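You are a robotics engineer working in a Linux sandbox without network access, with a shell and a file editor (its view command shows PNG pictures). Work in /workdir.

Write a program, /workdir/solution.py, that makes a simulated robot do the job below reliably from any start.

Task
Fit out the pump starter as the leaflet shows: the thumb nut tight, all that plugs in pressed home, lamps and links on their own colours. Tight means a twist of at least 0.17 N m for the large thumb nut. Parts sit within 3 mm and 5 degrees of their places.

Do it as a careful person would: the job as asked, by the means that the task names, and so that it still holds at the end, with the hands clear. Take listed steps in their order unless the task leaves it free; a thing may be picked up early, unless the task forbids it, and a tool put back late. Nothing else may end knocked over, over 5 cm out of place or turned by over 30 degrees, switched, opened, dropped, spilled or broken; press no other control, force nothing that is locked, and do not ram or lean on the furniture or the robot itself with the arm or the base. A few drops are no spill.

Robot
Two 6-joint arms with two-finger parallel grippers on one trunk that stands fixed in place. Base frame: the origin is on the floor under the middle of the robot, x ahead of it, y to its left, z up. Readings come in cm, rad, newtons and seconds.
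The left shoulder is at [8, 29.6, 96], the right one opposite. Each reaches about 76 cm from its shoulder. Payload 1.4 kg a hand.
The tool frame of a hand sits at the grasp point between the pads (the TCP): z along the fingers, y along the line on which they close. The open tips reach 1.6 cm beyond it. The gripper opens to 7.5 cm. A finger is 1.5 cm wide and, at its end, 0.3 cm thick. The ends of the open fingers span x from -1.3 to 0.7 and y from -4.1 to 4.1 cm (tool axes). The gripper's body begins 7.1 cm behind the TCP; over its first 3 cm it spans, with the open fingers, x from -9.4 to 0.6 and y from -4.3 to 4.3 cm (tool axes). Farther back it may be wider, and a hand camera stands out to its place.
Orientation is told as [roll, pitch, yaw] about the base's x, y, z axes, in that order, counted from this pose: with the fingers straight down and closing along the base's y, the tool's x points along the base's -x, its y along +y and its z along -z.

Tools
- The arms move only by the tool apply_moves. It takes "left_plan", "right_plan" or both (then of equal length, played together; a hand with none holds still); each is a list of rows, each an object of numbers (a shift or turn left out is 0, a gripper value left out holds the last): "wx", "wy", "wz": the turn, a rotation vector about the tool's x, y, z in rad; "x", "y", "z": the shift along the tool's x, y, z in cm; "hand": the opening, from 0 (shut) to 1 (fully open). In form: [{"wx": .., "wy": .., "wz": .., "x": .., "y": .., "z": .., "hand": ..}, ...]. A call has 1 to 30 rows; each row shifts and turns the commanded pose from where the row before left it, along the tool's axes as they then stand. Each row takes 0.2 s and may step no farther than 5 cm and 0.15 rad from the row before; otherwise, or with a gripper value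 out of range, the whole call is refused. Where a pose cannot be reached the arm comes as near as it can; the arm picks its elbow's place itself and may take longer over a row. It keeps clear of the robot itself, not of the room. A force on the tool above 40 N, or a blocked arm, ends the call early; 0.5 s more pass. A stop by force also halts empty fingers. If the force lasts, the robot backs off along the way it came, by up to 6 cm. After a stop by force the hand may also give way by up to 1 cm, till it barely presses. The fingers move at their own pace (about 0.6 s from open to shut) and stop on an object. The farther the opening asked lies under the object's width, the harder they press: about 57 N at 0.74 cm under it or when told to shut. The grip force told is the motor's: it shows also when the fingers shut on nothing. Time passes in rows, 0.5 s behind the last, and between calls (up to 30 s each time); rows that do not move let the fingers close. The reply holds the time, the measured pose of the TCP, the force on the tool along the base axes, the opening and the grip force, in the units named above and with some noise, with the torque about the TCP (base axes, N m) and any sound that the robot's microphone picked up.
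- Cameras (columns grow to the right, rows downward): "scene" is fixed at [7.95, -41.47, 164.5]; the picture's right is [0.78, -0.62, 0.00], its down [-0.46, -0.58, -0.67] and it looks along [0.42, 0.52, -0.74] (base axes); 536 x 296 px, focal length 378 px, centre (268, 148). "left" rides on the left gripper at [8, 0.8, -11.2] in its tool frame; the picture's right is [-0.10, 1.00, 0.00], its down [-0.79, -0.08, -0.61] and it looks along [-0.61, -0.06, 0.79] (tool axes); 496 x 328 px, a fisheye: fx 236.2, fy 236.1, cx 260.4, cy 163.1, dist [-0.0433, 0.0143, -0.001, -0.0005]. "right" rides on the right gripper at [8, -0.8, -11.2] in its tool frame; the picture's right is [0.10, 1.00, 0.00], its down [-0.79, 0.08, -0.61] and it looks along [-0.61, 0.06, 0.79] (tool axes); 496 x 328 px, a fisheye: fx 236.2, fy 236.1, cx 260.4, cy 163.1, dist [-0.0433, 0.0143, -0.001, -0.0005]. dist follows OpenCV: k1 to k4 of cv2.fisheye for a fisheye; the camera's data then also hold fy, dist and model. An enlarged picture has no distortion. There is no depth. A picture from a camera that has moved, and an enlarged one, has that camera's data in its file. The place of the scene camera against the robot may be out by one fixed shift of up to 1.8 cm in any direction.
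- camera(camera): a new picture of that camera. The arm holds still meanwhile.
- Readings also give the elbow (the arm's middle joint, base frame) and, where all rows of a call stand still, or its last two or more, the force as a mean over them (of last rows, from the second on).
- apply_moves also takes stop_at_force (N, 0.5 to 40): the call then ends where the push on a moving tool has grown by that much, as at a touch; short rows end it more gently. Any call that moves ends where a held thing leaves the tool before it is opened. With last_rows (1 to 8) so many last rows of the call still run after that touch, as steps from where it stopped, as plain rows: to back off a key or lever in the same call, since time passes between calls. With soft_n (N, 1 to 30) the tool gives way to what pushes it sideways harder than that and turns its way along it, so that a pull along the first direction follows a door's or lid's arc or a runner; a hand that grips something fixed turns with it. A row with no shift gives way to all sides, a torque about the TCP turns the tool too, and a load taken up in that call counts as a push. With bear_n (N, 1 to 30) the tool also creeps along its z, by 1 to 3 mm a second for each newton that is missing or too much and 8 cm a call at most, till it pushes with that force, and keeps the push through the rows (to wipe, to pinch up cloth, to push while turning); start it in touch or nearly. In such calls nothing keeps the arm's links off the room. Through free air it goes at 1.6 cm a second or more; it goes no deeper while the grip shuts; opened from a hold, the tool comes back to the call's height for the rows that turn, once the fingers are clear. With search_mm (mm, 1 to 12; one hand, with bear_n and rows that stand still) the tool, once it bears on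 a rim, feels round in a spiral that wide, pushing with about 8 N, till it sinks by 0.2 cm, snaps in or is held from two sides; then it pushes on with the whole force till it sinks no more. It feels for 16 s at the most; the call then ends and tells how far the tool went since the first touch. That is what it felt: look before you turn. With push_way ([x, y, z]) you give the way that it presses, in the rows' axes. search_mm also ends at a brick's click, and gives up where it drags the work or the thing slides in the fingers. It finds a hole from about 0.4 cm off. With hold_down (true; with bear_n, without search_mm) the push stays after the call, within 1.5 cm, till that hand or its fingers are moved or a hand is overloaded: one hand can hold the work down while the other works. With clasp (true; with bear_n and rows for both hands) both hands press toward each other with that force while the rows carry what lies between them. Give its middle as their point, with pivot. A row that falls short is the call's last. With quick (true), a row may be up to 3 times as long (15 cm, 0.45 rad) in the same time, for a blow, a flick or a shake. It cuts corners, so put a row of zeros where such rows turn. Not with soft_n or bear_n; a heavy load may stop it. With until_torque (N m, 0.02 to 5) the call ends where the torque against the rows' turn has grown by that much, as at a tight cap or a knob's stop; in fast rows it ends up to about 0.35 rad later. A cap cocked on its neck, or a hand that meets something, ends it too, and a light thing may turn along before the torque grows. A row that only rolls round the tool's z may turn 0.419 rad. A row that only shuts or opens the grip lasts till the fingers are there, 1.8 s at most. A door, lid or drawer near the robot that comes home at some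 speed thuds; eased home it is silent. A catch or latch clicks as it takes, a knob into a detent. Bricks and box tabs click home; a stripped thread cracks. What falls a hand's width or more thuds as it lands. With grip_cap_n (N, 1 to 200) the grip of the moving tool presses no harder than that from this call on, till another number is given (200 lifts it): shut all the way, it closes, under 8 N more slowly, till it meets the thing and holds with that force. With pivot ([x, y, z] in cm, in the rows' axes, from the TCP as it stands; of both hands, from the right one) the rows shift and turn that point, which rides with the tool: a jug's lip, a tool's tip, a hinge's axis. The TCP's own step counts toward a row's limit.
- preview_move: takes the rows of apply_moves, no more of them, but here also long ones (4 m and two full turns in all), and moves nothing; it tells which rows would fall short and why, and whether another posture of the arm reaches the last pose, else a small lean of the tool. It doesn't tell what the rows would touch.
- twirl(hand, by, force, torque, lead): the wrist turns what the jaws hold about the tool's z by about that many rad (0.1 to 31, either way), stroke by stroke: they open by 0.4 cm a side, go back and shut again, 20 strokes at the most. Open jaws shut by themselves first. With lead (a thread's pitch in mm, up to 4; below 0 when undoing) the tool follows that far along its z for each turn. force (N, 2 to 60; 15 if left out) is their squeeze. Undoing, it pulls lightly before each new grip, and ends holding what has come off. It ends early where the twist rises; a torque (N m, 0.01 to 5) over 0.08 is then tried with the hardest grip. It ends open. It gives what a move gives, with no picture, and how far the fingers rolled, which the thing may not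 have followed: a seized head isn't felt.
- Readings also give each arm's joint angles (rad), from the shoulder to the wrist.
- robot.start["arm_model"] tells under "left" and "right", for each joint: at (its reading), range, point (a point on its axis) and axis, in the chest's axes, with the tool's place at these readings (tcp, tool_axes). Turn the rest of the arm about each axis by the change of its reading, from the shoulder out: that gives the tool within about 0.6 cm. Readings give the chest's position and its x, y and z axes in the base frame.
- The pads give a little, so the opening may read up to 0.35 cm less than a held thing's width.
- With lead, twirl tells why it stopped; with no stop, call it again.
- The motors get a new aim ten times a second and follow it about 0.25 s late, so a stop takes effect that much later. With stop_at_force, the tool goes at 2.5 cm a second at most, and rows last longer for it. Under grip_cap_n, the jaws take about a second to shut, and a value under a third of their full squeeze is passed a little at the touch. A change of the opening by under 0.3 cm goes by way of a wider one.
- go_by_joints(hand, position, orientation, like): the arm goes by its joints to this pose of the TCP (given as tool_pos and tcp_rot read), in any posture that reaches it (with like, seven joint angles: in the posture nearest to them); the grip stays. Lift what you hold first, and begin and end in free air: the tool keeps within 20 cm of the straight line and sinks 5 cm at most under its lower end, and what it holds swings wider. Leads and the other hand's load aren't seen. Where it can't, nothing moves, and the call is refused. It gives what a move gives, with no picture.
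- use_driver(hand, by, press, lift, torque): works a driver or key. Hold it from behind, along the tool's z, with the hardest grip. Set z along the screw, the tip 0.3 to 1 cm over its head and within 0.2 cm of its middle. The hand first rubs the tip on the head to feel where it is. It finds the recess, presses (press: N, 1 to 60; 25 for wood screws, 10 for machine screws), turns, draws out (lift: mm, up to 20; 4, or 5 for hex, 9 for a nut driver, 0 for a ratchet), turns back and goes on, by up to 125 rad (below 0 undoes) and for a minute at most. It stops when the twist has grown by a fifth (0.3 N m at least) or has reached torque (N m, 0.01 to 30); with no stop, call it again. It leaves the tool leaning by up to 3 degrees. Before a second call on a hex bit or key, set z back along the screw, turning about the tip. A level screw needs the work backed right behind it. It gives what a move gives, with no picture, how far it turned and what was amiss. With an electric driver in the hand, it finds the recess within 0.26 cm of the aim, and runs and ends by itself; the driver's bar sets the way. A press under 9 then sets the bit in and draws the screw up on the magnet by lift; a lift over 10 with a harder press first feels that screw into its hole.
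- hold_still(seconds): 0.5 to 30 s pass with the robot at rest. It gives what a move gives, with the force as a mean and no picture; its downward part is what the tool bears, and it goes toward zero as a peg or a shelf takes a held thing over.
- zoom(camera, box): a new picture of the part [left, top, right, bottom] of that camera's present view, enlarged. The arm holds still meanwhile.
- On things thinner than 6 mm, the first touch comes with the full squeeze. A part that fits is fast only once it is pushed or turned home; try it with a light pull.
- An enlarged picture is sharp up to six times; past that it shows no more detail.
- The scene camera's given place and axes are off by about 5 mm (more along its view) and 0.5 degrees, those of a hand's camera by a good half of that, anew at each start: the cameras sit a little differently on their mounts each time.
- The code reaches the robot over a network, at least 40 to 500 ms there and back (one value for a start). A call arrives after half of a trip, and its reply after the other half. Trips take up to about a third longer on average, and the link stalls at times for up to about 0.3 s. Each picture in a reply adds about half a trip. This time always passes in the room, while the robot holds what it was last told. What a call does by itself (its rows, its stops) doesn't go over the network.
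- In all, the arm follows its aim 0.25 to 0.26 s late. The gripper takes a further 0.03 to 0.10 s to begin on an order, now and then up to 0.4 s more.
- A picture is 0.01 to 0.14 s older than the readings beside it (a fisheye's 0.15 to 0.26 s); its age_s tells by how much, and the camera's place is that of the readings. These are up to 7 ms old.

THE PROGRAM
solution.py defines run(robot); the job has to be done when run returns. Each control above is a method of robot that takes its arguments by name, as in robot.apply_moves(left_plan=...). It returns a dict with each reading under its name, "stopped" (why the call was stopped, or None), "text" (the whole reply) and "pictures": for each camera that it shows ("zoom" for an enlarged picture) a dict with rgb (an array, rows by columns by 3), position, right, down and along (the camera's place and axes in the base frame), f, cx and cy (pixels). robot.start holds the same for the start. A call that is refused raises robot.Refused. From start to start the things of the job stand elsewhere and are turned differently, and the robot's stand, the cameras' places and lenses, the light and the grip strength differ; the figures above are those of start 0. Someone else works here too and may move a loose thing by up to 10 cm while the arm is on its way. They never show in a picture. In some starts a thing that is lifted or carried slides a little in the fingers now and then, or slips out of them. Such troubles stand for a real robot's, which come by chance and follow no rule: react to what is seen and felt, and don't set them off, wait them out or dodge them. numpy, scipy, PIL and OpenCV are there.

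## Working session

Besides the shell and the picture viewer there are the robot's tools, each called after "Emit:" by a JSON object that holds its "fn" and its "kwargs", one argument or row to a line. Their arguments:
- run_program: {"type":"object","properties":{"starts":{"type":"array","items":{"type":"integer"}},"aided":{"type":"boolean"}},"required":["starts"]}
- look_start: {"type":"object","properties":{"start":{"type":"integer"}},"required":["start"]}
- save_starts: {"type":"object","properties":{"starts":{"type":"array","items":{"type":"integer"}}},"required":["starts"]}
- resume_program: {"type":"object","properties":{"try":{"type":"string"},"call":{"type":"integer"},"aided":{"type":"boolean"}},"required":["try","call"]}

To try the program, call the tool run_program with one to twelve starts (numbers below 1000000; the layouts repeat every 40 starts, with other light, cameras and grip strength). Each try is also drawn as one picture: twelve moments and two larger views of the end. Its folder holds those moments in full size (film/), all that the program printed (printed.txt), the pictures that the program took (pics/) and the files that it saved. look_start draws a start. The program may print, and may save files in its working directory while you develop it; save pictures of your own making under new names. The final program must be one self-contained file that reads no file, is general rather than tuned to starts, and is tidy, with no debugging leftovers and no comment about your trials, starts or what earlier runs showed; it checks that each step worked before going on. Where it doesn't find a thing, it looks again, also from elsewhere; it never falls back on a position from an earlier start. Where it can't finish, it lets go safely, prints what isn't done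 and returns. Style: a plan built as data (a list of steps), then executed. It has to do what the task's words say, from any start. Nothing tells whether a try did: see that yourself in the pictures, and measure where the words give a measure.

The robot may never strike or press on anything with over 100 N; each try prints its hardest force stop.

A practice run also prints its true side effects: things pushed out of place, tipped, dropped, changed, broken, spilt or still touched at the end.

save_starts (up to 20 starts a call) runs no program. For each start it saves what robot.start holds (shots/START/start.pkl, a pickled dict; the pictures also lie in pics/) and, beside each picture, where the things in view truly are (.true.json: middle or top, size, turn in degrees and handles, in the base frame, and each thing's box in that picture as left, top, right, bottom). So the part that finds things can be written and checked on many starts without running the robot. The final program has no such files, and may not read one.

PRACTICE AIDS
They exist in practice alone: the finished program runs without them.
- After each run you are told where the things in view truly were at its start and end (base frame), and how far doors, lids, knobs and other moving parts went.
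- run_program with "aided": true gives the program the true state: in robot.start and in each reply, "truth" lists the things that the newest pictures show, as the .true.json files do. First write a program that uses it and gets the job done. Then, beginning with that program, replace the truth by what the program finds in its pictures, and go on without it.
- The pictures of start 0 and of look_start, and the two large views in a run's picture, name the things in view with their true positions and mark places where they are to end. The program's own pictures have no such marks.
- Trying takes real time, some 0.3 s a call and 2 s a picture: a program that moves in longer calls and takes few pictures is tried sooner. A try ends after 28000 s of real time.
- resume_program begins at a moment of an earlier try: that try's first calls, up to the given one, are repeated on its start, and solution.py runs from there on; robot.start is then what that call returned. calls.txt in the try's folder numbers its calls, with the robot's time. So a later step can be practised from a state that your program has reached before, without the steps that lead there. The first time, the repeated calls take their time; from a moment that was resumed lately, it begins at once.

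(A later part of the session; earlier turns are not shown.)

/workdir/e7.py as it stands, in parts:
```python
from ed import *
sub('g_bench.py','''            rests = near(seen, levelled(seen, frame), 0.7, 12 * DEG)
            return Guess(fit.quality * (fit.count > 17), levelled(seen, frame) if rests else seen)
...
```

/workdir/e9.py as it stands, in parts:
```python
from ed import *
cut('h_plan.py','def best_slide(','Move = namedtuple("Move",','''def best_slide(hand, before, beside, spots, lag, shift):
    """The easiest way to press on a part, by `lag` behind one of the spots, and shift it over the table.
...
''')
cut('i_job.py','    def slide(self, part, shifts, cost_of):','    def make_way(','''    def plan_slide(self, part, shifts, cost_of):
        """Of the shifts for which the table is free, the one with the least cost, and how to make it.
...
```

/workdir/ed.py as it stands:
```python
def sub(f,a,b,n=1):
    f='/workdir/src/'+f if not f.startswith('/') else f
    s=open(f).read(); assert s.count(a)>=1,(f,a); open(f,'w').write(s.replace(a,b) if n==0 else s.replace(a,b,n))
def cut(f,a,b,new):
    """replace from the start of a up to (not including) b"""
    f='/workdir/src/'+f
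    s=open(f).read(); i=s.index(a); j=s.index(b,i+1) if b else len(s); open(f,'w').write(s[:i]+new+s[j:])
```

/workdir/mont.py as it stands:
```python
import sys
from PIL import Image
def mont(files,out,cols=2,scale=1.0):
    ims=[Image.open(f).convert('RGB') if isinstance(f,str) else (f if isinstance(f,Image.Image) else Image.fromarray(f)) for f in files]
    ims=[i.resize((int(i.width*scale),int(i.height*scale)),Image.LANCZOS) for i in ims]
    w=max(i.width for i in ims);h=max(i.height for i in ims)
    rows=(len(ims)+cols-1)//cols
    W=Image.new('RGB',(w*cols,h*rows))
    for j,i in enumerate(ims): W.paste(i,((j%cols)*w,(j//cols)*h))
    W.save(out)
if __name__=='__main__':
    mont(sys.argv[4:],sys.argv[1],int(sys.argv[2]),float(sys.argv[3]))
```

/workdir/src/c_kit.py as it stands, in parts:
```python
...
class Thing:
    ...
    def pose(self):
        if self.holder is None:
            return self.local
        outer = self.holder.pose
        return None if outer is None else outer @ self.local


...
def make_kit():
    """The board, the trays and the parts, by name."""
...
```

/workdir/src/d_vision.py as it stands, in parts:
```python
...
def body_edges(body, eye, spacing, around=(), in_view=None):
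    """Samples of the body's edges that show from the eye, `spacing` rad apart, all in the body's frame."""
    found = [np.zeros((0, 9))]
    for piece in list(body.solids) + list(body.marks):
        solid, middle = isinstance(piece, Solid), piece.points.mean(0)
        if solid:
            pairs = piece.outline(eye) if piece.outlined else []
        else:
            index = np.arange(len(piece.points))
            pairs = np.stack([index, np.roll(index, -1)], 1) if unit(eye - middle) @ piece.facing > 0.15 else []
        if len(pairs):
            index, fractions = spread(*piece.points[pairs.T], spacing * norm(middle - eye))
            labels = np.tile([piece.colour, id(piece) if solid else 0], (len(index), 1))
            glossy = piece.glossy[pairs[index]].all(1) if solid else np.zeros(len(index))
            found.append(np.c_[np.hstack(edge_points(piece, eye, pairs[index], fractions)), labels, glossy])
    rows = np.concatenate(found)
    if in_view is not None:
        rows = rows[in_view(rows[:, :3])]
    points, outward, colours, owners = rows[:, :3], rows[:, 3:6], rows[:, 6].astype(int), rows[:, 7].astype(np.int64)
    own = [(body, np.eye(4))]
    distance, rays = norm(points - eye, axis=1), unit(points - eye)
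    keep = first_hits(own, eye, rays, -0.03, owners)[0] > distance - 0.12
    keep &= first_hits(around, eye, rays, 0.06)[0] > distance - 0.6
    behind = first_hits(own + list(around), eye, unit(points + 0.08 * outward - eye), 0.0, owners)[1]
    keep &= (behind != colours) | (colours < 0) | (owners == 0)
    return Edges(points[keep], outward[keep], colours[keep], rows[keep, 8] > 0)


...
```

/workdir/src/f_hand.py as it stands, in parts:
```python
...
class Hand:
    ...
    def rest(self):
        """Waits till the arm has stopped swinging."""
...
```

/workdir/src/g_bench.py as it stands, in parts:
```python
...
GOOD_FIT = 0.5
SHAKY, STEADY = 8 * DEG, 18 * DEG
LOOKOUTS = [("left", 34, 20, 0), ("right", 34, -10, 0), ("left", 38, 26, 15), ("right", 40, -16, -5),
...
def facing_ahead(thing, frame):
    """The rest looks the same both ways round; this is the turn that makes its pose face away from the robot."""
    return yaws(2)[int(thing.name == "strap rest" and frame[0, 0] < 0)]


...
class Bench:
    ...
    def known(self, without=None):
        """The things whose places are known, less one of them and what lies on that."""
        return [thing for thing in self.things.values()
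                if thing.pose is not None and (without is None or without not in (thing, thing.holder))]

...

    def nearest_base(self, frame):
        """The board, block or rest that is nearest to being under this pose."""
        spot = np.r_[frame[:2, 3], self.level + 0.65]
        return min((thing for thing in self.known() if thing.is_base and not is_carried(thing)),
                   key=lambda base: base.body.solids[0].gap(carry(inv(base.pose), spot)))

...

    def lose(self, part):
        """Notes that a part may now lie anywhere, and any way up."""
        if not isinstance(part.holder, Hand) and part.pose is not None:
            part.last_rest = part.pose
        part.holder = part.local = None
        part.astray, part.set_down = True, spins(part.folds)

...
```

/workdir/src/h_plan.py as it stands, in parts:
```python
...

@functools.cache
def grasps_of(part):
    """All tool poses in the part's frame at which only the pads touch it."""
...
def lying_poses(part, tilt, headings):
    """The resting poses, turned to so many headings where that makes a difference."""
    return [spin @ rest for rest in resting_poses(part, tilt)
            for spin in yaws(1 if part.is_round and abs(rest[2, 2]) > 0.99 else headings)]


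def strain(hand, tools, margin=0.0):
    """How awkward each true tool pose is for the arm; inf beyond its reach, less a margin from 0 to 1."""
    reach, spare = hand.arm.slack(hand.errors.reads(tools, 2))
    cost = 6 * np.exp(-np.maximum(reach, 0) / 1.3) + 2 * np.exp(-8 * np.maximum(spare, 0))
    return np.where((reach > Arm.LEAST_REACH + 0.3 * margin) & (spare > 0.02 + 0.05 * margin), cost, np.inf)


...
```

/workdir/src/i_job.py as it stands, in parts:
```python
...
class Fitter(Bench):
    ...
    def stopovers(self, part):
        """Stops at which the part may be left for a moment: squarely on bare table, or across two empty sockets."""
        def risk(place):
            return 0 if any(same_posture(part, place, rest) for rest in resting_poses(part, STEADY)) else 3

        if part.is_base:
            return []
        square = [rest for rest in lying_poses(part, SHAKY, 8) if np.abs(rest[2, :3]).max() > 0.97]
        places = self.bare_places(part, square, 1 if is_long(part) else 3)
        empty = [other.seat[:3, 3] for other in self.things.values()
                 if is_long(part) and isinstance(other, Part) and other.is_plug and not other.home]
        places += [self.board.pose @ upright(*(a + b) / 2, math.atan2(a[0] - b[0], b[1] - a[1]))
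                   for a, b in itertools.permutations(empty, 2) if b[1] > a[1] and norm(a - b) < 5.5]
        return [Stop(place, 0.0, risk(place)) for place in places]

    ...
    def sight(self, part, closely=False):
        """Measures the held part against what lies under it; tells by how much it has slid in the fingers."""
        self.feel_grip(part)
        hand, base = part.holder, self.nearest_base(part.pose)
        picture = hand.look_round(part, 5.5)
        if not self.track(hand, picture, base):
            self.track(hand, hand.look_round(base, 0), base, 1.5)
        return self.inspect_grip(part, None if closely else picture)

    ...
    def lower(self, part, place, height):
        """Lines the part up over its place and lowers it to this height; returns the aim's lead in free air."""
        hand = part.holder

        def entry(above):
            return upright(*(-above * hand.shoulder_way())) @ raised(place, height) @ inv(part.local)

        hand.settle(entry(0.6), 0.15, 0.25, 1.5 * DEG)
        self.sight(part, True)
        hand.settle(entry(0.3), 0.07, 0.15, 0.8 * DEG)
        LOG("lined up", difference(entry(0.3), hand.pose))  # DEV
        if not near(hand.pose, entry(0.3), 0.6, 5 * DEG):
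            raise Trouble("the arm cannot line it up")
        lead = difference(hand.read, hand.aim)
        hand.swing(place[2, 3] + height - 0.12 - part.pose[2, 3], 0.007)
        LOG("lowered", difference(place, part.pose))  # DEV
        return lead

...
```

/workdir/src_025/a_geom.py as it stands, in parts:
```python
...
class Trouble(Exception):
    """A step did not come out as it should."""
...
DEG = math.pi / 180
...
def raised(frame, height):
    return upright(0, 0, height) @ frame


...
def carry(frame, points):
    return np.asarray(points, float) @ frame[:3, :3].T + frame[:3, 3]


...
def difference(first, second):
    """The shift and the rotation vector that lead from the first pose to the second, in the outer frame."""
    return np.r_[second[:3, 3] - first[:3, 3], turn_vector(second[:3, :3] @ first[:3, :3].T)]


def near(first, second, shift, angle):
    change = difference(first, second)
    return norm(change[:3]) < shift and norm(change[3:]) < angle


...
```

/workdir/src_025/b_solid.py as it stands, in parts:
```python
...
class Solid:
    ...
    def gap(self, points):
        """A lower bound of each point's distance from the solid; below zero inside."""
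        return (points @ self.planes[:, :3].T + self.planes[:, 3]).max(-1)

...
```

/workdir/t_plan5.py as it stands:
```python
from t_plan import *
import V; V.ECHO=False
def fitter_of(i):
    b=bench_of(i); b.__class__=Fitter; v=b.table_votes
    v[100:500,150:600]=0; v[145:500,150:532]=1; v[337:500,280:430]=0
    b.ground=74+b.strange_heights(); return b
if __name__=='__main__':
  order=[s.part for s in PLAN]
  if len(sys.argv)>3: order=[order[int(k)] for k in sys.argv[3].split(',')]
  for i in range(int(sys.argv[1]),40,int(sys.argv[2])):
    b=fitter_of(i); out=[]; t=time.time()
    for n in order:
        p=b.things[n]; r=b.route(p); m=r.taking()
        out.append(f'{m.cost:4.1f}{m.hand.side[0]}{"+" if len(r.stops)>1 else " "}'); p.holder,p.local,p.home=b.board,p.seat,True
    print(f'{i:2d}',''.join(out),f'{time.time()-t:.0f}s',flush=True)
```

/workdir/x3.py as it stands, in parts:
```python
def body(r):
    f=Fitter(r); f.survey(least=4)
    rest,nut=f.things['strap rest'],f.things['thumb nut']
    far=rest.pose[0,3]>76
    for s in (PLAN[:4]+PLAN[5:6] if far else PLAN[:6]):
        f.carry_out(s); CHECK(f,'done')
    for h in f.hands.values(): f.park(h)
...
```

```bash
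cd /workdir && cat src/f_hand.py; cat t26.py; cat x1.py; cat x3.py; cat x0.py
```

```text
# ---------------------------------------------------------------- one hand: moves and pictures

FULL_OPENING = 7.5
STEADY_REACH = 3.0
ROW_KEYS = ("x", "y", "z", "wx", "wy", "wz")


def row_of(six):
    return dict(zip(ROW_KEYS, map(float, six)))


class Hand:
    """Moves one tool by true poses, and takes pictures with its camera."""

    def __init__(self, robot, side):
        self.robot, self.side = robot, side
        self.arm = Arm(robot.start, side)
        self.errors = PoseErrors(self.arm)
        self.lens, self.snaps = robot.start["pictures"][side], 0
        self.note(robot.start)
        self.mount = self.told_mount = inv(self.read) @ camera_pose(self.lens)
        self.aim, self.gain = self.read, np.ones(3)
        self.parked = self.still = False

    def note(self, reply):
        self.reply = reply
        self.snaps += "snap" in reply["text"]
        self.read, self.width = read_pose(reply, self.side), reply[self.side + "_width"]

    @property
    def pose(self):
        return self.errors.true(self.read)

    @property
    def camera(self):
        return self.pose @ self.mount

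    @property  # DEV
    def force(self):  # DEV
        return np.array(self.reply.get(self.side + "_mean force", self.reply[self.side + "_force"]))  # DEV

    def reading_for(self, target):
        return self.errors.reads(target[None])[0]

    def play(self, rows, **options):
        """Plays rows, 30 to a call; returns why it was stopped, if it was."""
        self.parked = self.still = False
        if self.arm.slack(self.read[None])[0][0] < STEADY_REACH:
            rows = rows + [{}] * 3
        for first in range(0, len(rows), 30):
            self.note(self.robot.apply_moves(**{self.side + "_plan": rows[first:first + 30]}, **options))
            if self.reply["stopped"]:
                self.aim = self.read
                return self.reply["stopped"]
            for row in rows[first:first + 30]:
                self.aim = self.aim @ nudge([row.get(key, 0.0) for key in ROW_KEYS])
        return None

    def aim_at(self, aims, **options):
        aims = self.arm.drawn_in(np.array(aims))
        aims = [step for pair in zip([self.aim, *aims], aims) for step in between(*pair, 4.0, 0.14)]
        return self.play([row_of(six_of(inv(pair[0]) @ pair[1])) for pair in zip([self.aim, *aims], aims)], **options)

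    def shift(self, six, step=1.0, **options):
        """Moves the aim by a shift and a rotation vector, both along the room's axes."""
        return self.aim_at(between(self.aim, offset_by(self.aim, six), step, 0.12), **options)

    def move(self, target, step=1.0, **options):
        return self.shift(difference(self.read, self.reading_for(target)), step, **options)

    def rise(self, height):
        self.shift(np.r_[0, 0, height, 0, 0, 0], 0.6)

    def follow(self, route):
        """Passes through the poses, resting a moment at each so as not to cut the corners."""
        tools = [tool for pair in zip([self.pose, *route], route) for tool in between(*pair, 2.5, 0.12) + [pair[1]]]
        lead = difference(self.read, self.aim)
        return self.aim_at(offset_by(self.errors.reads(np.array(tools)), np.linspace(lead, 0 * lead, len(tools))))

    def settle(self, target, sideways=0.05, height=0.12, angle=0.6 * DEG, tries=12):
        """Creeps up on the target against the joints' friction; tells whether it got within the bounds."""
        goal, start, asked = self.reading_for(target), self.read, np.zeros(6)
        for _ in range(tries):
            error = difference(self.read, goal)
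            if norm(error[:2]) < sideways and abs(error[2]) < height and norm(error[3:]) < angle:
                return True
            if norm((asked - difference(start, self.read))[:3]) > 2.0:
                break
            step = error * (0.5 + 0.4 * min(1.0, norm(error[:3])))
            asked += step
            if self.shift(step):
                break
        return False

    def shoulder_way(self):
        """Where the tool goes for each cm that the shoulder alone lowers it."""
        way = self.arm.jacobians(self.read[None])[0][0, :3, 1]
        return way / -way[2]

    def swing(self, rise, step):
        """Rises or sinks by the shoulder alone, the other joints staying stuck, till it is there or is held up."""
        start, way = self.read[:3, 3], self.shoulder_way()
        for _ in range(8):
            gone = self.read[:3, 3] - start
            if gone[2] / rise >= 1 or rise < 0 and (gone + gone[2] * way)[:2] @ unit(start - self.arm.base)[:2] > 0.12:
                break
            self.aim_at([self.arm.bent(self.aim, np.array([0, -math.copysign(step, rise), 0, 0, 0, 0]))])

    def bear(self, base, point, force, torque=(0, 0, 0)):
        """Aims so far beyond `base`, an aim that exerts nothing, that the tool pushes with this force."""
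        aim = self.arm.bent(base, self.arm.give(self.read, point, force, torque))
        return self.aim_at(between(self.aim, aim, 1.2, 0.05))

    def ease(self, lead):
        """Stops pushing where the tool now is."""
        self.bear(offset_by(self.read, lead), self.read[:3, 3], 0 * UP)

    def wring(self, tools, lead, force):
        """Leads the tool through these poses, bearing down; returns the torque about the vertical at the end."""
        bases = offset_by(self.errors.reads(np.array(tools)), np.tile(lead, (len(tools), 1)))
        self.aim_at([self.arm.bent(base, self.arm.give(base, base[:3, 3], -force * UP)) for base in bases])
        return self.reply[self.side + "_torque"][2]

    def rest(self):
        """Waits till the arm has stopped swinging."""
        for _ in range(0 if self.still else 5):
            before = self.read
            self.note(self.robot.hold_still(seconds=0.5))
            self.still = norm(difference(before, self.read)[:3]) < 0.08
            if self.still:
                break

    def open_to(self, width, squeeze=200):
        self.play([{"hand": float(np.clip(width / FULL_OPENING, 0, 1))}], grip_cap_n=squeeze)

    def look(self, point, half):
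        """An enlarged picture about a point of the camera frame, `half` pixels of the lens to each side."""
        lens, sideways = self.lens, max(norm(point[:2]), 1e-6)
        angle = math.atan2(sideways, point[2])
        bent = angle * (1 + sum(k * angle ** (2 * n + 2) for n, k in enumerate(lens["dist"])))
        middle = np.array([lens["cx"], lens["cy"]]) + lens["f"] * bent * np.asarray(point[:2]) / sideways
        middle = np.clip(middle, half, np.array(lens["rgb"].shape[1::-1]) - half)
        box = [int(value) for value in np.r_[middle - half, middle + half]]
        self.rest()
        return Picture(self.robot.zoom(camera=self.side, box=box)["pictures"]["zoom"], self.gain)

    def look_at(self, place, radius):
        """A picture that takes in a ball of this radius about a place in the room."""
        point = carry(inv(self.camera), place)
        return self.look(point, np.clip(self.lens["f"] * math.atan2(radius, norm(point)), 45, 160))

    def look_round(self, thing, margin):
        return self.look_at(*ball_of(thing.body, thing.pose, margin))

    def gripper_view(self):
        """The gripper's bodies with their poses in the camera frame."""
        return [(fingers_at(self.width), inv(self.mount)), (PALM, inv(self.mount))]

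    def find_mount(self):
        """Measures from the fingertips how the camera really sits on the gripper."""
        doubt = doubt_about(self.mount, 0.3, 0.3 * DEG)
        for width, half in ((FULL_OPENING, 85), (3.0, 48)):
            self.open_to(width)
            picture = self.look(carry(inv(self.mount), (0, 0, 0.3)), half)
            fit = fit_pose(picture, fingers_at(self.width), inv(self.mount), doubt, strides=(8, 6, 4, 2, 1, 1))
            LOG("mount", self.side, round(fit.quality, 2), fit.count, six_of(inv(self.told_mount) @ inv(fit.pose)))  # DEV
            if fit.quality > 0.45:
                self.mount, doubt = inv(fit.pose), 4 * fit.doubt + doubt_about(np.eye(4), 0.02, 0.03 * DEG)
        self.open_to(FULL_OPENING)


from t2 import *
import V; V.ECHO=True
def prep(run,s,n):
    f,h,pc=scene(run,s,n); f.ground=np.zeros(GRID_SHAPE,np.float32)+f.level; f.shunned=[]
    for k,x in f.hands.items(): x.arm=type('A',(),{'base':np.array([6,30 if k=='left' else -30,96.])}); x.errors=type('E',(),{'sightings':[1]})
    h.look_at=lambda *a: pc
    return f,h,pc
f,h,pc=prep(25,124,337); t=f.things['thumb nut']
print('locked',f.fit(h,pc,t,t.local,.6,.03)[1:3])
t.local=None; f.accept=lambda h,t,fit,g: print('accept',g[:3,3]); print(f.search(h,pc,t))
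f,h,pc=prep(25,139,884); t=f.things['thumb nut']; t.astray=True
t0=time.time(); print(f.identify(h,t,upright(42.1,10.1,74.8)@pose(turn([0,1.57,0]))),time.time()-t0)
f,h,pc=prep(25,139,883); t=f.things['thumb nut']; f.lose(t); 
f2,h2,pc2=prep(25,139,884); h.look_at=lambda *a: pc2
t0=time.time(); f.search_astray(h,pc,t); print(t.pose,time.time()-t0)
def body(r):
    seed=int(abs(r.start['left_tool_pos'][0]*1000+r.start['right_tool_pos'][1]*77))
    rng=np.random.default_rng(seed); f=Fitter(r); f.survey(least=4)
    follow=Hand.follow; armed=[False]
    def slipping(hand,route):
        if armed[0] and f.riders(hand):
            armed[0]=False
            tools=[t for pair in zip([hand.pose,*route],route) for t in between(*pair,1.0,0.12)]
            k=int(rng.uniform(0,1)*len(tools)); follow(hand,[t for t in tools[:k+1][::3]]+[tools[k]])
            LOG('DROP',f.riders(hand)[0].name,f.riders(hand)[0].pose[:3,3].round(1))
            hand.open_to(hand.width+1.5); hand.rest(); hand.open_to(0); return 'slipped'
        return follow(hand,route)
    Hand.follow=slipping
    groups=[[0,1],[4,5],[6,7],[8,9,10],[11,12,13]]
    for g in rng.permutation(5)[:4]:
        step=PLAN[rng.choice(groups[g])]; armed[0]=True
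        try: f.carry_out(step); print(step.part,'ok')
        except Trouble as t: print(step.part,'FAILED'); f.things[step.part].holder=f.things[step.part].local=None; f.things.pop(step.part)
        CHECK(f,'done')
    for h in f.hands.values(): f.park(h)
run=dev_run(body)
def body(r):
    f=Fitter(r); f.survey(least=4)
    rest,nut=f.things['strap rest'],f.things['thumb nut']
    far=rest.pose[0,3]>76
    for s in (PLAN[:4]+PLAN[5:6] if far else PLAN[:6]):
        f.carry_out(s); CHECK(f,'done')
    for h in f.hands.values(): f.park(h)
run=dev_run(body)
run=dev_run(run)
```

```bash
cd /workdir && cat devpre.py; cat rl.py; cat t2.py; cat L; sed -n '/^def search_ground/,$p' src/d_vision.py
```

```text
import pickle, time, traceback
np.set_printoptions(suppress=True,precision=3,linewidth=200)
class Log:
    me=None
    def __init__(s,robot):
        Log.me=s; s.r=robot; s.start=robot.start; s.Refused=robot.Refused; s.log=[('start',{},s.slim(robot.start))]; s.t0=time.time(); s.shown=0; s.pics=0
    def slim(s,r):
        d={k:v for k,v in r.items() if k not in('pictures',)}
        d['pictures']={c:{k:v for k,v in p.items() if k!='rgb'} for c,p in r.get('pictures',{}).items()}
        return d
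    def __getattr__(s,n):
        def f(**k):
            if s.log[-1][0]=='zoom': SNAPS[len(s.log)-1]=snap(Fitter.me)
            r=getattr(s.r,n)(**k); s.log.append((n,k,s.slim(r)))
            if r.get('stopped'): LOG('STOPPED',r['stopped'])
            extra=[l for l in r['text'].split('\n') if n!='zoom' and not l.startswith(('head pan','clock','left_','right_','chest','left joints','right joints','stops so far'))]
            if extra: LOG('SAID',extra)
            return r
        return f
    def save(s): pickle.dump(s.log,open('log.pkl','wb')); pickle.dump(COLOURS,open('colours.pkl','wb')); pickle.dump(SNAPS,open('snaps.pkl','wb'))
LINES=[]
def LOG(*a):
    m=Log.me
    line=(f'[{len(m.log)-1+BASE} {time.time()-m.t0:.0f}s] ' if m else '')+' '.join(str(round(float(x),3)) if isinstance(x,(float,np.floating)) else str(x) for x in a)
    LINES.append(line)
    if ECHO: print(line)
ECHO=False
def overlay(pc,items,others=(),scale=1):
    im=cv2.resize(pc.rgb,None,fx=scale,fy=scale,interpolation=cv2.INTER_CUBIC)
    for body,T in items:
        e=visible_edges(pc,body,T,others,6.)
        if not len(e.points): continue
        _,px,n=project_edges(pc,e,T); d,w=find_edges(pc,px,n,e.colours,1)
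        for p,dd,ww in zip(px,d,w):
            cv2.circle(im,tuple(np.round(((p+.5)*scale-.5)*8).astype(int)),6,(0,255,0) if abs(dd)<1.8 and ww>.12 else (255,0,255),-1,cv2.LINE_AA,3)
    return im
SHOWING=True; COLOURS=[]
def SHOW(pictures,body,fit,others,name):
    m=Log.me
    if m and SHOWING:
        m.shown+=1
        if fit.quality>.68:
            pc=pictures[0]; u=np.stack(np.meshgrid(np.arange(2,pc.size[0],4),np.arange(2,pc.size[1],4)),-1); sh=u.shape[:2]; u=u.reshape(-1,2)
            rays=unit(np.c_[(u-pc.centre)/pc.f,np.ones(len(u))]); dep,lab=first_hits([(body,fit.pose)],np.zeros(3),rays)
            lab[first_hits(others,np.zeros(3),rays,.4)[0]<dep-.5]=-1
            L=lab.reshape(sh).astype(np.float32); k=np.ones((3,3)); ok=((cv2.erode(L,k)==L)&(cv2.dilate(L,k)==L)).ravel()&(lab>=0)
            idx=pc.index[u[:,1],u[:,0]]
            for c in np.unique(lab[ok]): COLOURS.append((name,int(c),np.random.permutation(idx[ok&(lab==c)])[:150].astype(np.int32)))
        cv2.imwrite(f'fit_{len(m.log)-1+BASE:04d}_{name.replace(" ","_")}.jpg',overlay(pictures[0],[(body,fit.pose)],others)[...,::-1],[1,88])
BASE=0
def CHECK(f,tag):
    m=Log.me
    if not m: return
    n=len(m.log)-1+BASE
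    def hn(h): return None if h is None else h.side if isinstance(h,Hand) else h.name
    st={'start':getattr(f,'start0',m.start),'things':{k:(hn(t.holder),t.local,getattr(t,'doubt',None),getattr(t,'home',False),{a:getattr(t,a,None) for a in('astray','held_width','last_rest','snapped','origin','seat')}) for k,t in f.things.items()},'votes':f.table_votes.astype(np.float16),
        'hands':{s:{k:v for k,v in h.__dict__.items() if k not in('robot','arm','errors','lens','reply')}|{'sightings':h.errors.sightings,'reply':m.slim(h.reply)} for s,h in f.hands.items()}}
    pickle.dump(st,open(f'state_{n:04d}.pkl','wb')); LOG('CHECK',tag,n)
    open('lines.txt','w').write('\n'.join(LINES)+'\n')
    if tag in('done','trouble'): m.save()
def restore(r,path):
    global BASE
    st=pickle.load(open(path,'rb')); BASE=int(path[-8:-4]); r.start=st['start']; f=Fitter(r); f.start0=st['start']
    for k,(h,l,*more) in st['things'].items():
        f.things[k].doubt,f.things[k].home=more[:2]; f.things[k].__dict__.update(*more[2:])
        if f.things[k].astray: f.things[k].set_down=spins(f.things[k].folds)
        if h=='board' and f.things[k].home: l=f.things[k].seat
        f.things[k].holder=None if h is None else f.hands.get(h) or f.things[h]; f.things[k].local=l
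    f.table_votes=st['votes'].astype(np.float32); f.ground=f.level+f.strange_heights()
    for s,d in st['hands'].items():
        h=f.hands[s]; si=d.pop('sightings'); h.__dict__.update(d)
        if si:
            h.errors.sightings=si[:-1]; rd,e,db=si[-1]; true=offset_by(rd,e); lv=inv(adjoint(pose(true[:3,:3])))
            h.errors.learn(rd.copy(),true,lv@(db-PoseErrors.NOISE)@lv.T)
    return f
def dev_run(body):
    def run(robot):
        r=Log(robot)
        try: body(r)
        except Exception: LOG(traceback.format_exc()); print(traceback.format_exc().strip().split("\n")[-1][-100:])
        finally:
            r.save(); open('lines.txt','w').write('\n'.join(LINES)+'\n')
    return run
SNAPS={}
def snap(f):
    def hn(h): return None if h is None else h.side if isinstance(h,Hand) else h.name
    return {'things':{k:(hn(t.holder),t.local,getattr(t,'doubt',None),getattr(t,'home',False)) for k,t in f.things.items()},
            'hands':{s:dict(pose=h.pose,mount=h.mount,width=h.width,gain=h.gain,side=s) for s,h in f.hands.items()}}
_init=Fitter.__init__
def _hook(s,r): Fitter.me=s; _init(s,r)
Fitter.__init__=_hook
from V import *
def zooms(run,start):
    """call number -> picture data"""
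    d=f'runs/{run:03d}_start{start}'; log=pickle.load(open(d+'/log.pkl','rb'))
    calls=[k for k,l in enumerate(log) if l[0]=='zoom']; files=sorted(glob.glob(d+'/pics/*_zoom.png'),key=lambda f:int(f.split('/')[-1].split('_')[0]))
    return dict(zip(calls,files)),log
class Fake: Refused=KeyError
def state(run,start,n):
    import glob
    p=f'runs/{run:03d}_start{start}/state_{n:04d}.pkl'; r=Fake(); st=pickle.load(open(p,'rb'))
    f=restore(r,p); return f
from rl import *
import re
def cases(run,starts,pat):
    for s in starts:
        for l in open(f'runs/{run:03d}_start{s}/lines.txt'):
            m=re.match(r'\[(\d+) \d+s\] '+pat,l)
            if m: yield s,int(m[1]),l
def pic_at(run,s,n,h):
    z,log=zooms(run,s); d=dict(log[n][2]['pictures']['zoom']); d['rgb']=np.ascontiguousarray(cv2.imread(z[n])[...,::-1]); return Picture(d,h.gain)
def crop(pc,im,T,body,size=220,m=1.0):
    px=pc.pixels(carry(T,np.concatenate([s.points for s in body.solids]))); c=(px.min(0)+px.max(0))/2; r=np.ptp(px,axis=0).max()/2*1.25*m
    return cv2.warpAffine(im,np.array([[size/2/r,0,size/2-c[0]*size/2/r],[0,size/2/r,size/2-c[1]*size/2/r]]),(size,size),flags=cv2.INTER_CUBIC)
def sheet(ims,cols,path='v/a.png'):
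    ims=ims+[0*ims[0]]*(-len(ims)%cols); cv2.imwrite(path,np.vstack([np.hstack(ims[k:k+cols]) for k in range(0,len(ims),cols)])[...,::-1])
if __name__=='__main__':
  ims=[]
  for name in ('start','run'):
    for s,n,l in cases(20,(40,41,42,43,45,46,48),f'confirm {name} cap'):
        f=state(20,s,n); h=f.hands['left']; p=f.things[name+' capacitor']; pc=pic_at(20,s,n,h); T=inv(h.camera)@p.pose
        ims.append(crop(pc,overlay(pc,[(p.body,T)],f.surroundings(h,p)) if s in(45,43) else pc.rgb,T,p.body,300)); print(s,l.strip()[:90])
  sheet(ims,4)

class HS:
    def __init__(s,d): s.__dict__.update(d); s.camera=s.pose@s.mount
    gripper_view=Hand.gripper_view
_cache={}
def scene(run,s,n):
    """(fitter-like, hand, picture) as they stood after picture n was used"""
    if (run,s) not in _cache: _cache[run,s]=(pickle.load(open(f'runs/{run:03d}_start{s}/snaps.pkl','rb')),*zooms(run,s))
    S,z,log=_cache[run,s]; k=n
    while k not in S: k+=1
    st=S[k]; f=Fitter.__new__(Fitter); f.things=make_kit(); f.board=f.things['board']; f.hands={k:HS(d) for k,d in st['hands'].items()}
    for k,(h,l,db,home) in st['things'].items():
        t=f.things[k]; t.holder=None if h is None else f.hands.get(h) or f.things[h]; t.local=l; t.doubt=db; t.home=home
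    h=f.hands[log[n][1]['camera']]; d=dict(log[n][2]['pictures']['zoom']); d['rgb']=np.ascontiguousarray(cv2.imread(z[n])[...,::-1])
    return f,h,Picture(d,h.gain)
#!/bin/bash
# L run start [grep pattern]
grep -vE "head pan|^ |^Trace|^$|SAID ..stops so far: [0-9]+..$" runs/$(printf %03d $1)_start$2/lines.txt | grep -E "${3:-.}" | sed -E 's/ +/ /g; s/\[ /[/g; s/ \]/]/g; s/ [0-9]+s\]/]/; s/([^0-9])0\./\1\./g; s/np.float64//g' | cut -c1-${W:-190}
def search_ground(picture, camera, body, rests, heights, hidden, known):
    """The poses on the ground at which the body's coloured outline matches the picture, with their scores.

    `heights` gives the ground's height at places.  `hidden` maps the pixels that tell nothing, `known` those
    that show other things.
    """
    radius, cam_room = radius_of(body), inv(camera)
    step, inset = 0.35 + radius / 20, 0.3 + radius / 35
    clear = cv2.copyMakeBorder(1 - hidden[1:-1, 1:-1], 1, 1, 1, 1, cv2.BORDER_CONSTANT, value=0)
    tinted = sum(picture.material(colour) for colour in colours_of(body))
    tinted = cv2.dilate(tinted * clear, np.ones((5, 5))) * clear
    floor = np.maximum(picture.material(TABLE, 1.0), known)
    middle = carry(rests[0], np.mean([solid.centre for solid in body.solids], 0))
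    found = []
    for closest, farthest in ((1, 14), (14, 25), (25, 40), (40, 60), (60, 80)):
        frames = upright(*camera[:2, 3]) @ polar_places(closest, farthest, step)
        frames[:, 2, 3] = heights(frames[:, :3, 3])
        eye = np.array([-(closest + farthest) / 2, 0, camera[2, 3] - np.median(frames[:, 2, 3])])
        frames = frames[sample(tinted, pixels_of(picture, cam_room @ frames, [middle * UP]))[:, 0] > 0.4]
        blur = round(0.4 * step * picture.f / norm(eye), 1)
        for rest in rests if len(frames) else ():
            edges = body_edges(body, carry(inv(rest), eye), (0.25 + radius / 6) / norm(eye))
            chosen = np.flatnonzero(edges.colours >= 0)
            if not len(chosen):
                continue
            points, outward, shades, _ = (field[chosen[::len(chosen) // 60 + 1]] for field in edges)
            points, outward = carry(rest, points), outward @ rest[:3, :3].T
            inner, outer = (pixels_of(picture, cam_room @ frames, points + side * outward) for side in (-inset, inset))
            contrast = colour_along(picture, inner, shades, blur)
            contrast -= colour_along(picture, outer, shades, blur) * sample(clear, outer)
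            lowest = np.argsort(points[:, 2] + 0.3 * points[:, 0])[:len(points) // 4 + 1]
            apron = sample(floor, pixels_of(picture, cam_room @ frames, points[lowest] + (inset + 0.6) * outward[lowest]))
            scores = (contrast * sample(clear, inner)).mean(1) + 0.3 * apron.mean(1)
            found += [Guess(scores[k], frames[k] @ rest) for k in np.argsort(-scores)[:25] if scores[k] > 0.5]
    return found
```

```bash
cd /workdir && cp -r src src_029 && cat > e10.py <<'EOF'
from ed import *
# (a)
sub('i_job.py','''        if not near(hand.pose, entry(0.3), 0.6, 5 * DEG):
            raise Trouble("the arm cannot line it up")''','''        error = difference(entry(0.3), hand.pose)
        if norm(error[:2]) > 0.6 or error[2] > 0.8 or norm(error[3:]) > 5 * DEG:
            raise Trouble("the arm cannot line it up")''')
# (c)
sub('h_plan.py','''    cost = 6 * np.exp(-np.maximum(reach, 0) / 1.3) + 2 * np.exp(-8 * np.maximum(spare, 0))''',
'''    cost = 6 * np.exp(-np.maximum(reach, 0) / 1.3) + 5 * np.maximum(1.4 - reach, 0) + 2 * np.exp(-8 * np.maximum(spare, 0))''')
# (d)
sub('i_job.py','''        square = [rest for rest in lying_poses(part, SHAKY, 8) if np.abs(rest[2, :3]).max() > 0.97]
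''','''        square = [rest for rest in lying_poses(part, BALANCED, 8) if is_square(part, rest)]
''')
sub('g_bench.py','SHAKY, STEADY = 8 * DEG, 18 * DEG','SHAKY, BALANCED, STEADY = 8 * DEG, 10.5 * DEG, 18 * DEG')
sub('h_plan.py','''@functools.cache
def resting_poses''','''def is_square(part, frame):
    """Tells whether the part stands on an end or lies on a side at this pose, rather than aslant."""
    x, y, z = np.abs(frame[2, :3])
    return max(z, math.hypot(x, y) if part.is_round else max(x, y)) > 0.97


@functools.cache
def resting_poses''')
# (e)
cut('g_bench.py','    def nearest_base(','    def lose(','''    def nearest_base(self, part, frame):
        """The board, block or rest that is nearest to being under the part at this pose."""
        spot = np.r_[frame[:2, 3], self.level + 0.65]
        return min((thing for thing in self.known(part) if thing.is_base and thing.holder is None),
                   key=lambda base: base.body.solids[0].gap(carry(inv(base.pose), spot)))

    def lodge(self, part, frame):
        """Notes that a part lies at this pose: flat on the table, or else on the nearest base."""
        flat = any(norm(frame[2, 2:] - raised(rest, self.level)[2, 2:]) < 0.05 for rest in resting_poses(part, SHAKY))
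        frame = frame @ facing_ahead(part, frame)
        part.holder = None if flat else self.nearest_base(part, frame)
        part.local = frame if flat else inv(part.holder.pose) @ frame

''')
sub('i_job.py','self.nearest_base(part.pose)','self.nearest_base(part, part.pose)')
EOF
python e10.py && cat > t33.py <<'EOF'
from V import *
k=make_kit()
for n in ('run capacitor','start capacitor','strap','thumb nut','first fuse carrier','first relay','red lamp','red link','strap rest'):
    p=k[n]
    for t in (SHAKY,BALANCED,STEADY): print(n,round(t/DEG,1),[(r[2,:3].round(1).tolist(),is_square(p,r)*1) for r in resting_poses(p,t)])
EOF
cat V.py; python build.py x0.py; OMP_NUM_THREADS=1 python t33.py | sed 's/np.int64//g' | cut -c1-260
```

```text
import glob as _g
for _f in sorted(_g.glob('/workdir/src/[a-y]_*.py')): exec(compile(open(_f).read(),_f,'exec'))
exec(open('/workdir/devpre.py').read()); ECHO=True
from dv import *
run capacitor 8.0 [([0.7, 0.7, 0.0], 1), ([0.0, 0.0, 1.0], (1)), ([-0.0, 0.0, -1.0], (1))]
run capacitor 10.5 [([0.7, 0.7, 0.0], 1), ([0.0, 0.0, 1.0], (1))]
run capacitor 18.0 [([0.7, 0.7, 0.0], 1), ([0.0, 0.0, 1.0], (1))]
start capacitor 8.0 [([-0.7, 0.7, 0.0], 1), ([0.0, 0.0, 1.0], (1)), ([-0.0, -0.4, -0.9], (0))]
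start capacitor 10.5 [([-0.7, 0.7, 0.0], 1), ([0.0, 0.0, 1.0], (1)), ([-0.0, -0.4, -0.9], (0))]
start capacitor 18.0 [([-0.7, 0.7, 0.0], 1), ([0.0, 0.0, 1.0], (1))]
strap 8.0 [([-0.0, 0.0, -1.0], (1)), ([0.0, 0.0, 1.0], (1)), ([-1.0, 0.0, 0.0], (1)), ([1.0, 0.0, 0.0], (1))]
strap 10.5 [([-0.0, 0.0, -1.0], (1)), ([0.0, 0.0, 1.0], (1)), ([-1.0, 0.0, 0.0], (1)), ([1.0, 0.0, 0.0], (1))]
strap 18.0 [([-0.0, 0.0, -1.0], (1)), ([0.0, 0.0, 1.0], (1)), ([-1.0, 0.0, 0.0], (1)), ([1.0, 0.0, 0.0], (1))]
thumb nut 8.0 [([-0.0, 0.0, -1.0], (1)), ([0.0, 0.0, 1.0], (1)), ([-0.6, -0.5, 0.5], 0), ([0.8, -0.6, 0.0], 1)]
thumb nut 10.5 [([-0.0, 0.0, -1.0], (1)), ([0.0, 0.0, 1.0], (1)), ([-0.6, -0.5, 0.5], 0), ([0.8, -0.6, 0.0], 1)]
thumb nut 18.0 [([-0.0, 0.0, -1.0], (1)), ([0.0, 0.0, 1.0], (1)), ([-0.6, -0.5, 0.5], 0), ([0.8, -0.6, 0.0], 1)]
first fuse carrier 8.0 [([0.0, 1.0, -0.2], (1)), ([-0.0, -1.0, -0.2], (1)), ([-0.0, 0.0, -1.0], (1)), ([0.0, 0.0, 1.0], (1)), ([0.9, 0.0, -0.3], (0)), ([-0.9, 0.0, -0.3], (0)), ([-0.8, 0.0, 0.6], (0)), ([0.8, 0.0, 0.6], (0))]
first fuse carrier 10.5 [([0.0, 1.0, -0.2], (1)), ([-0.0, -1.0, -0.2], (1)), ([-0.0, 0.0, -1.0], (1)), ([0.9, 0.0, -0.3], (0)), ([-0.9, 0.0, -0.3], (0)), ([-0.8, 0.0, 0.6], (0)), ([0.8, 0.0, 0.6], (0))]
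first fuse carrier 18.0 [([0.0, 1.0, -0.2], (1)), ([-0.0, -1.0, -0.2], (1)), ([-0.0, 0.0, -1.0], (1)), ([0.9, 0.0, -0.3], (0)), ([-0.9, 0.0, -0.3], (0)), ([-0.8, 0.0, 0.6], (0)), ([0.8, 0.0, 0.6], (0))]
first relay 8.0 [([-1.0, 0.0, -0.0], (1)), ([1.0, 0.0, -0.0], (1)), ([-0.0, -1.0, -0.0], (1)), ([0.0, 1.0, -0.0], (1)), ([-0.7, 0.7, -0.1], (0)), ([-0.7, -0.7, -0.1], (0)), ([0.7, -0.7, -0.1], (0)), ([0.7, 0.7, -0.1], (0)), ([-0.0, 0.0, -1.0], (1)), ([0.0, 0.0
first relay 10.5 [([-1.0, 0.0, -0.0], (1)), ([1.0, 0.0, -0.0], (1)), ([-0.0, -1.0, -0.0], (1)), ([0.0, 1.0, -0.0], (1)), ([-0.7, 0.7, -0.1], (0)), ([-0.7, -0.7, -0.1], (0)), ([0.7, -0.7, -0.1], (0)), ([0.7, 0.7, -0.1], (0)), ([-0.0, 0.0, -1.0], (1)), ([0.0, 0.
first relay 18.0 [([-1.0, 0.0, -0.0], (1)), ([1.0, 0.0, -0.0], (1)), ([-0.0, -1.0, -0.0], (1)), ([0.0, 1.0, -0.0], (1)), ([-0.0, 0.0, -1.0], (1)), ([0.0, 0.0, 1.0], (1))]
red lamp 8.0 [([0.6, -0.8, -0.1], 1), ([-0.0, 0.0, -1.0], (1)), ([0.0, 0.0, 1.0], (1))]
red lamp 10.5 [([0.6, -0.8, -0.1], 1), ([-0.0, 0.0, -1.0], (1)), ([0.0, 0.0, 1.0], (1))]
red lamp 18.0 [([0.6, -0.8, -0.1], 1), ([-0.0, 0.0, -1.0], (1)), ([0.0, 0.0, 1.0], (1))]
red link 8.0 [([1.0, 0.0, 0.0], (1)), ([-1.0, 0.0, 0.0], (1)), ([-0.0, 0.0, -1.0], (1)), ([-0.0, -0.9, -0.3], (0)), ([0.0, 0.9, -0.3], (0)), ([0.0, 0.0, 1.0], (1))]
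red link 10.5 [([1.0, 0.0, 0.0], (1)), ([-1.0, 0.0, 0.0], (1)), ([-0.0, 0.0, -1.0], (1)), ([-0.0, -0.9, -0.3], (0)), ([0.0, 0.9, -0.3], (0))]
red link 18.0 [([1.0, 0.0, 0.0], (1)), ([-1.0, 0.0, 0.0], (1)), ([-0.0, 0.0, -1.0], (1)), ([-0.0, -0.9, -0.3], (0)), ([0.0, 0.9, -0.3], (0))]
strap rest 8.0 [([0.0, 0.0, 1.0], (1)), ([-0.0, 0.0, -1.0], (1)), ([1.0, 0.0, 0.0], (1)), ([-1.0, 0.0, 0.0], (1))]
strap rest 10.5 [([0.0, 0.0, 1.0], (1)), ([-0.0, 0.0, -1.0], (1)), ([1.0, 0.0, 0.0], (1)), ([-1.0, 0.0, 0.0], (1))]
strap rest 18.0 [([0.0, 0.0, 1.0], (1)), ([-0.0, 0.0, -1.0], (1)), ([1.0, 0.0, 0.0], (1)), ([-1.0, 0.0, 0.0], (1))]
```

```bash
cd /workdir && for s in 117 149 142 29; do echo == $s; W=150 ./L 29 $s 'left the tool|TROUBLE|CHECK done' | head -12; done; W=150 ./L 29 117 'astray' | head -40
```

```text
== 117
[54] STOPPED stopped in row 9 (left hand): the held thing left the tool; the commanded pose is now the measured one
[54] SAID ['stopped in row 9 (left hand): the held thing left the tool; the commanded pose is now the measured one']
[54] TROUBLE run capacitor the hand was stopped on its way
[65] TROUBLE run capacitor no grasp leads to its place
[67] TROUBLE run capacitor no grasp leads to its place
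[71] TROUBLE run capacitor no grasp leads to its place
[89] TROUBLE run capacitor no grasp leads to its place
[91] TROUBLE run capacitor no grasp leads to its place
[95] TROUBLE run capacitor no grasp leads to its place
[98] TROUBLE run capacitor no grasp leads to its place
[124] TROUBLE run capacitor no grasp leads to its place
[126] TROUBLE run capacitor no grasp leads to its place
== 149
[116] STOPPED stopped in row 10 (right hand): the held thing left the tool; the commanded pose is now the measured one
[116] SAID ['stopped in row 10 (right hand): the held thing left the tool; the commanded pose is now the measured one']
[116] TROUBLE run capacitor the hand was stopped on its way
[131] TROUBLE run capacitor no grasp leads to its place
[131] TROUBLE run capacitor no grasp leads to its place
[131] TROUBLE run capacitor no grasp leads to its place
[139] TROUBLE run capacitor no grasp leads to its place
[139] TROUBLE run capacitor no grasp leads to its place
[139] TROUBLE run capacitor no grasp leads to its place
[139] TROUBLE run capacitor no grasp leads to its place
[148] TROUBLE run capacitor no grasp leads to its place
[148] TROUBLE run capacitor no grasp leads to its place
== 142
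[84] TROUBLE run capacitor the arm cannot line it up
[92] TROUBLE run capacitor the hand was stopped on its way
[295] CHECK done 295
[365] CHECK done 365
[407] CHECK done 407
[467] CHECK done 467
[742] CHECK done 742
[768] STOPPED stopped in row 16 (right hand): the held thing left the tool; the commanded pose is now the measured one
[768] SAID ['stopped in row 16 (right hand): the held thing left the tool; the commanded pose is now the measured one']
[768] TROUBLE strap rest the hand was stopped on its way
== 29
[138] CHECK done 138
[200] CHECK done 200
[256] CHECK done 256
[315] CHECK done 315
[342] TROUBLE thumb nut no grasp leads to its place
[348] TROUBLE thumb nut it is not where it was
[354] TROUBLE thumb nut it is not where it was
[378] TROUBLE thumb nut no grasp leads to its place
[409] TROUBLE thumb nut the fingers did not close on it
[433] TROUBLE thumb nut the fingers do not get round it
[436] TROUBLE thumb nut no grasp leads to its place
[440] TROUBLE thumb nut no grasp leads to its place
[61] astray run capacitor True .62 57 [66. 19.8 75.7] [.7 .7 .] [.041 .274 .165 .005 .009 .112]
[61] astray run capacitor False .62 57 [66. 19.8 75.7] [.7 .7 .] [.041 .274 .165 .005 .009 .112]
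[61] astray run capacitor False .4 62 [66.3 25.1 74.] [. . 1.] [-.115 -.061 -.453 .039 -.502 -.059]
[62] astray run capacitor True .66 57 [65.3 26.3 75.7] [.7 .7 .] [-.595 .085 .125 .036 -.036 .139]
[62] astray run capacitor False .6 56 [66. 19.8 75.7] [.7 .7 .] [.006 .269 .168 .002 -.005 .105]
[62] astray run capacitor False .36 55 [66.3 25.1 74.] [. . 1.] [-.041 -.063 -.566 .022 -.373 .018]
[63] astray run capacitor True .45 34 [75. 5.2 76.1] [.7 .7 .] [.301 .202 .231 .085 .013 -.019]
[63] astray run capacitor False .54 53 [76.7 -1.2 76.1] [.7 .7 .] [.684 .623 .108 .075 .049 -.01]
[64] astray run capacitor True .36 42 [66.4 26.1 74.] [. . 1.] [.177 .185 .498 -.116 .188 -.018]
[64] astray run capacitor False .68 44 [65.3 26.8 75.7] [.7 .7 .] [-.222 -.319 -.198 .024 .022 .116]
[64] astray run capacitor False .38 50 [66.3 25.1 74.] [. . 1.] [.213 -.037 -.473 .027 -.438 .024]
[65] astray run capacitor True .23 19 [65.8 10.1 75.2] [. . 1.] [-.473 -.534 .396 .339 -.043 -.007]
[65] astray run capacitor False .56 29 [69. 8.1 76.9] [.7 .7 .] [.179 .163 .079 -.064 -.001 -.007]
[79] astray run capacitor True .85 56 [66.6 19.9 75.7] [.7 .7 .] [-.241 .214 -.171 .104 .046 -.004]
[89] astray run capacitor True .64 109 [65.2 18.6 75.7] [.7 .7 .] [-.002 -.322 .115 .153 .077 .03]
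[89] astray run capacitor False .64 107 [65.2 17.7 75.7] [.7 .7 .] [-.001 .502 .066 .155 .017 .081]
[89] astray run capacitor False .36 66 [63.7 25.6 74.] [. . 1.] [.381 -.556 .289 .249 -.022 .008]
[89] astray run capacitor False .34 41 [64.6 23.1 81.3] [-. . -1.] [-.745 .424 -.415 .283 -.162 -.013]
[105] astray run capacitor True .67 63 [66.8 20.1 75.7] [.7 .7 .] [-.333 .121 -.283 .129 .044 .015]
[105] astray run capacitor False .67 63 [66.8 20.1 75.7] [.7 .7 .] [-.333 .121 -.283 .129 .044 .015]
[106] astray run capacitor True .74 45 [64.7 26.4 75.7] [.7 .7 .] [.027 .068 .215 .148 .03 .034]
[106] astray run capacitor False .69 65 [66.8 20.1 75.7] [.7 .7 .] [-.316 .131 -.294 .132 .052 .025]
[106] astray run capacitor False .52 56 [66. 25.3 74.] [. . 1.] [-.294 .031 -.257 .096 -.364 -.012]
[107] astray run capacitor True .81 13 [70. 37.3 75.7] [.7 .7 .] [.196 -.492 -.121 -.015 .036 -.15]
[107] astray run capacitor False .63 27 [75.2 39.7 75.7] [.7 .7 .] [.364 -.398 .266 -.079 .161 -.112]
[107] astray run capacitor False .81 21 [73.5 38.6 74.] [. . 1.] [.135 -.698 -.078 .102 -.048 .018]
[107] astray run capacitor False .75 18 [72.7 38.3 81.3] [-. . -1.] [.003 -.439 -.184 .071 .134 .008]
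[108] astray run capacitor True .53 57 [66.4 26.1 74.] [. . 1.] [-.286 -.746 -.194 .092 -.446 .025]
[108] astray run capacitor False .65 62 [66.8 20.1 75.7] [.7 .7 .] [-.358 .125 -.311 .131 .041 .017]
[109] astray run capacitor True .39 28 [65.8 10.1 75.2] [. . 1.] [.062 .698 -.041 -.193 .307 .011]
[119] astray run capacitor True .51 57 [72.2 32.8 74.] [. . 1.] [.491 .699 .01 .062 -.171 .016]
[119] astray run capacitor False .32 32 [72. 32.3 75.7] [.7 .7 .] [-.569 -1.128 -.145 .176 -.006 .065]
[119] astray run capacitor False .38 30 [72.4 36.8 81.3] [-. . -1.] [.626 -.925 1.169 -.05 -.402 -.005]
[119] astray run capacitor False .38 47 [73.2 36.5 74.] [. . 1.] [.131 -.309 .457 .443 -.295 .015]
[124] astray run capacitor True .36 47 [73.4 31.9 74.] [. . 1.] [.152 -.125 .234 .021 .034 .017]
[124] astray run capacitor False .95 18 [72. 26.1 75.7] [.7 .7 .] [-1.106 -.443 -1.259 .115 .067 -.149]
```

```bash
cd /workdir && ls runs/029_start117/fit_00{61,62,79,89}* runs/029_start142/fit_077* | head -30; cat t23.py; python mont.py v/a.png 3 0.8 $(ls runs/029_start117/fit_0089_astray* | head -2) $(ls runs/029_start117/fit_0062_astray* | head -1) $(ls runs/029_start142/fit_077[5-7]_astray* | head -3)
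```

```text
runs/029_start117/fit_0061_astray58.jpg
runs/029_start117/fit_0061_astray59.jpg
runs/029_start117/fit_0061_astray60.jpg
runs/029_start117/fit_0062_astray61.jpg
runs/029_start117/fit_0062_astray62.jpg
runs/029_start117/fit_0062_astray63.jpg
runs/029_start117/fit_0079_astray86.jpg
runs/029_start117/fit_0089_astray100.jpg
runs/029_start117/fit_0089_astray101.jpg
runs/029_start117/fit_0089_astray102.jpg
runs/029_start117/fit_0089_astray103.jpg
runs/029_start142/fit_0774_board.jpg
runs/029_start142/fit_0775_astray372.jpg
runs/029_start142/fit_0775_astray373.jpg
runs/029_start142/fit_0775_astray374.jpg
runs/029_start142/fit_0775_astray375.jpg
runs/029_start142/fit_0775_astray376.jpg
runs/029_start142/fit_0776_astray377.jpg
runs/029_start142/fit_0776_astray378.jpg
runs/029_start142/fit_0776_astray379.jpg
runs/029_start142/fit_0776_astray380.jpg
runs/029_start142/fit_0776_astray381.jpg
from t_plan5 import *
class Stop_(Exception): pass
def play(b,tag,steps=PLAN):
    b.unfound=frozenset(); t=time.time(); out=[tag]
    def deliver(p,goals=None):
        txt=''
        for _ in range(5):
            r=b.route(p,goals); m=r.taking(); p.origin=p.pose if p.origin is None else p.origin; p.last_rest=p.pose
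            txt+=f'{m.cost:.1f}{m.hand.side[0]}'+('!' if r.margin<1 else '')
            p.holder,p.local=m.hand,inv(m.stance); m.hand.width=m.width; st,pl=r.placing(); b.lodge(p,pl)
            if st.is_goal: out.append(p.name.split()[-1][:3]+' '+txt); raise Stop_
            txt+='>'
        raise Trouble('loop '+txt)
    b.deliver=deliver
    for s in steps:
        p=b.things[s.part]
        try:
            for fn in (b.make_way,lambda p:s.action(b,p)):
                with contextlib.suppress(Stop_): fn(p)
        except Trouble as e: out.append(f'[{p.name}: {e}]')
        if not p.is_base: p.holder,p.local,p.home=b.board,p.seat,True
        if 'nut' in p.name:
            k=min((best_stroke(h,b.terrain(p),p.pose,grasps_of(p)) for h in b.hands.values()),key=lambda s:s.cost); out.append(f'stroke {k.cost:.1f}/{len(k.places)}')
    print(*out,f'{time.time()-t:.0f}s',flush=True)
if __name__=='__main__':
  for i in eval(sys.argv[1]): play(fitter_of(i),f'{i:2d}')
```

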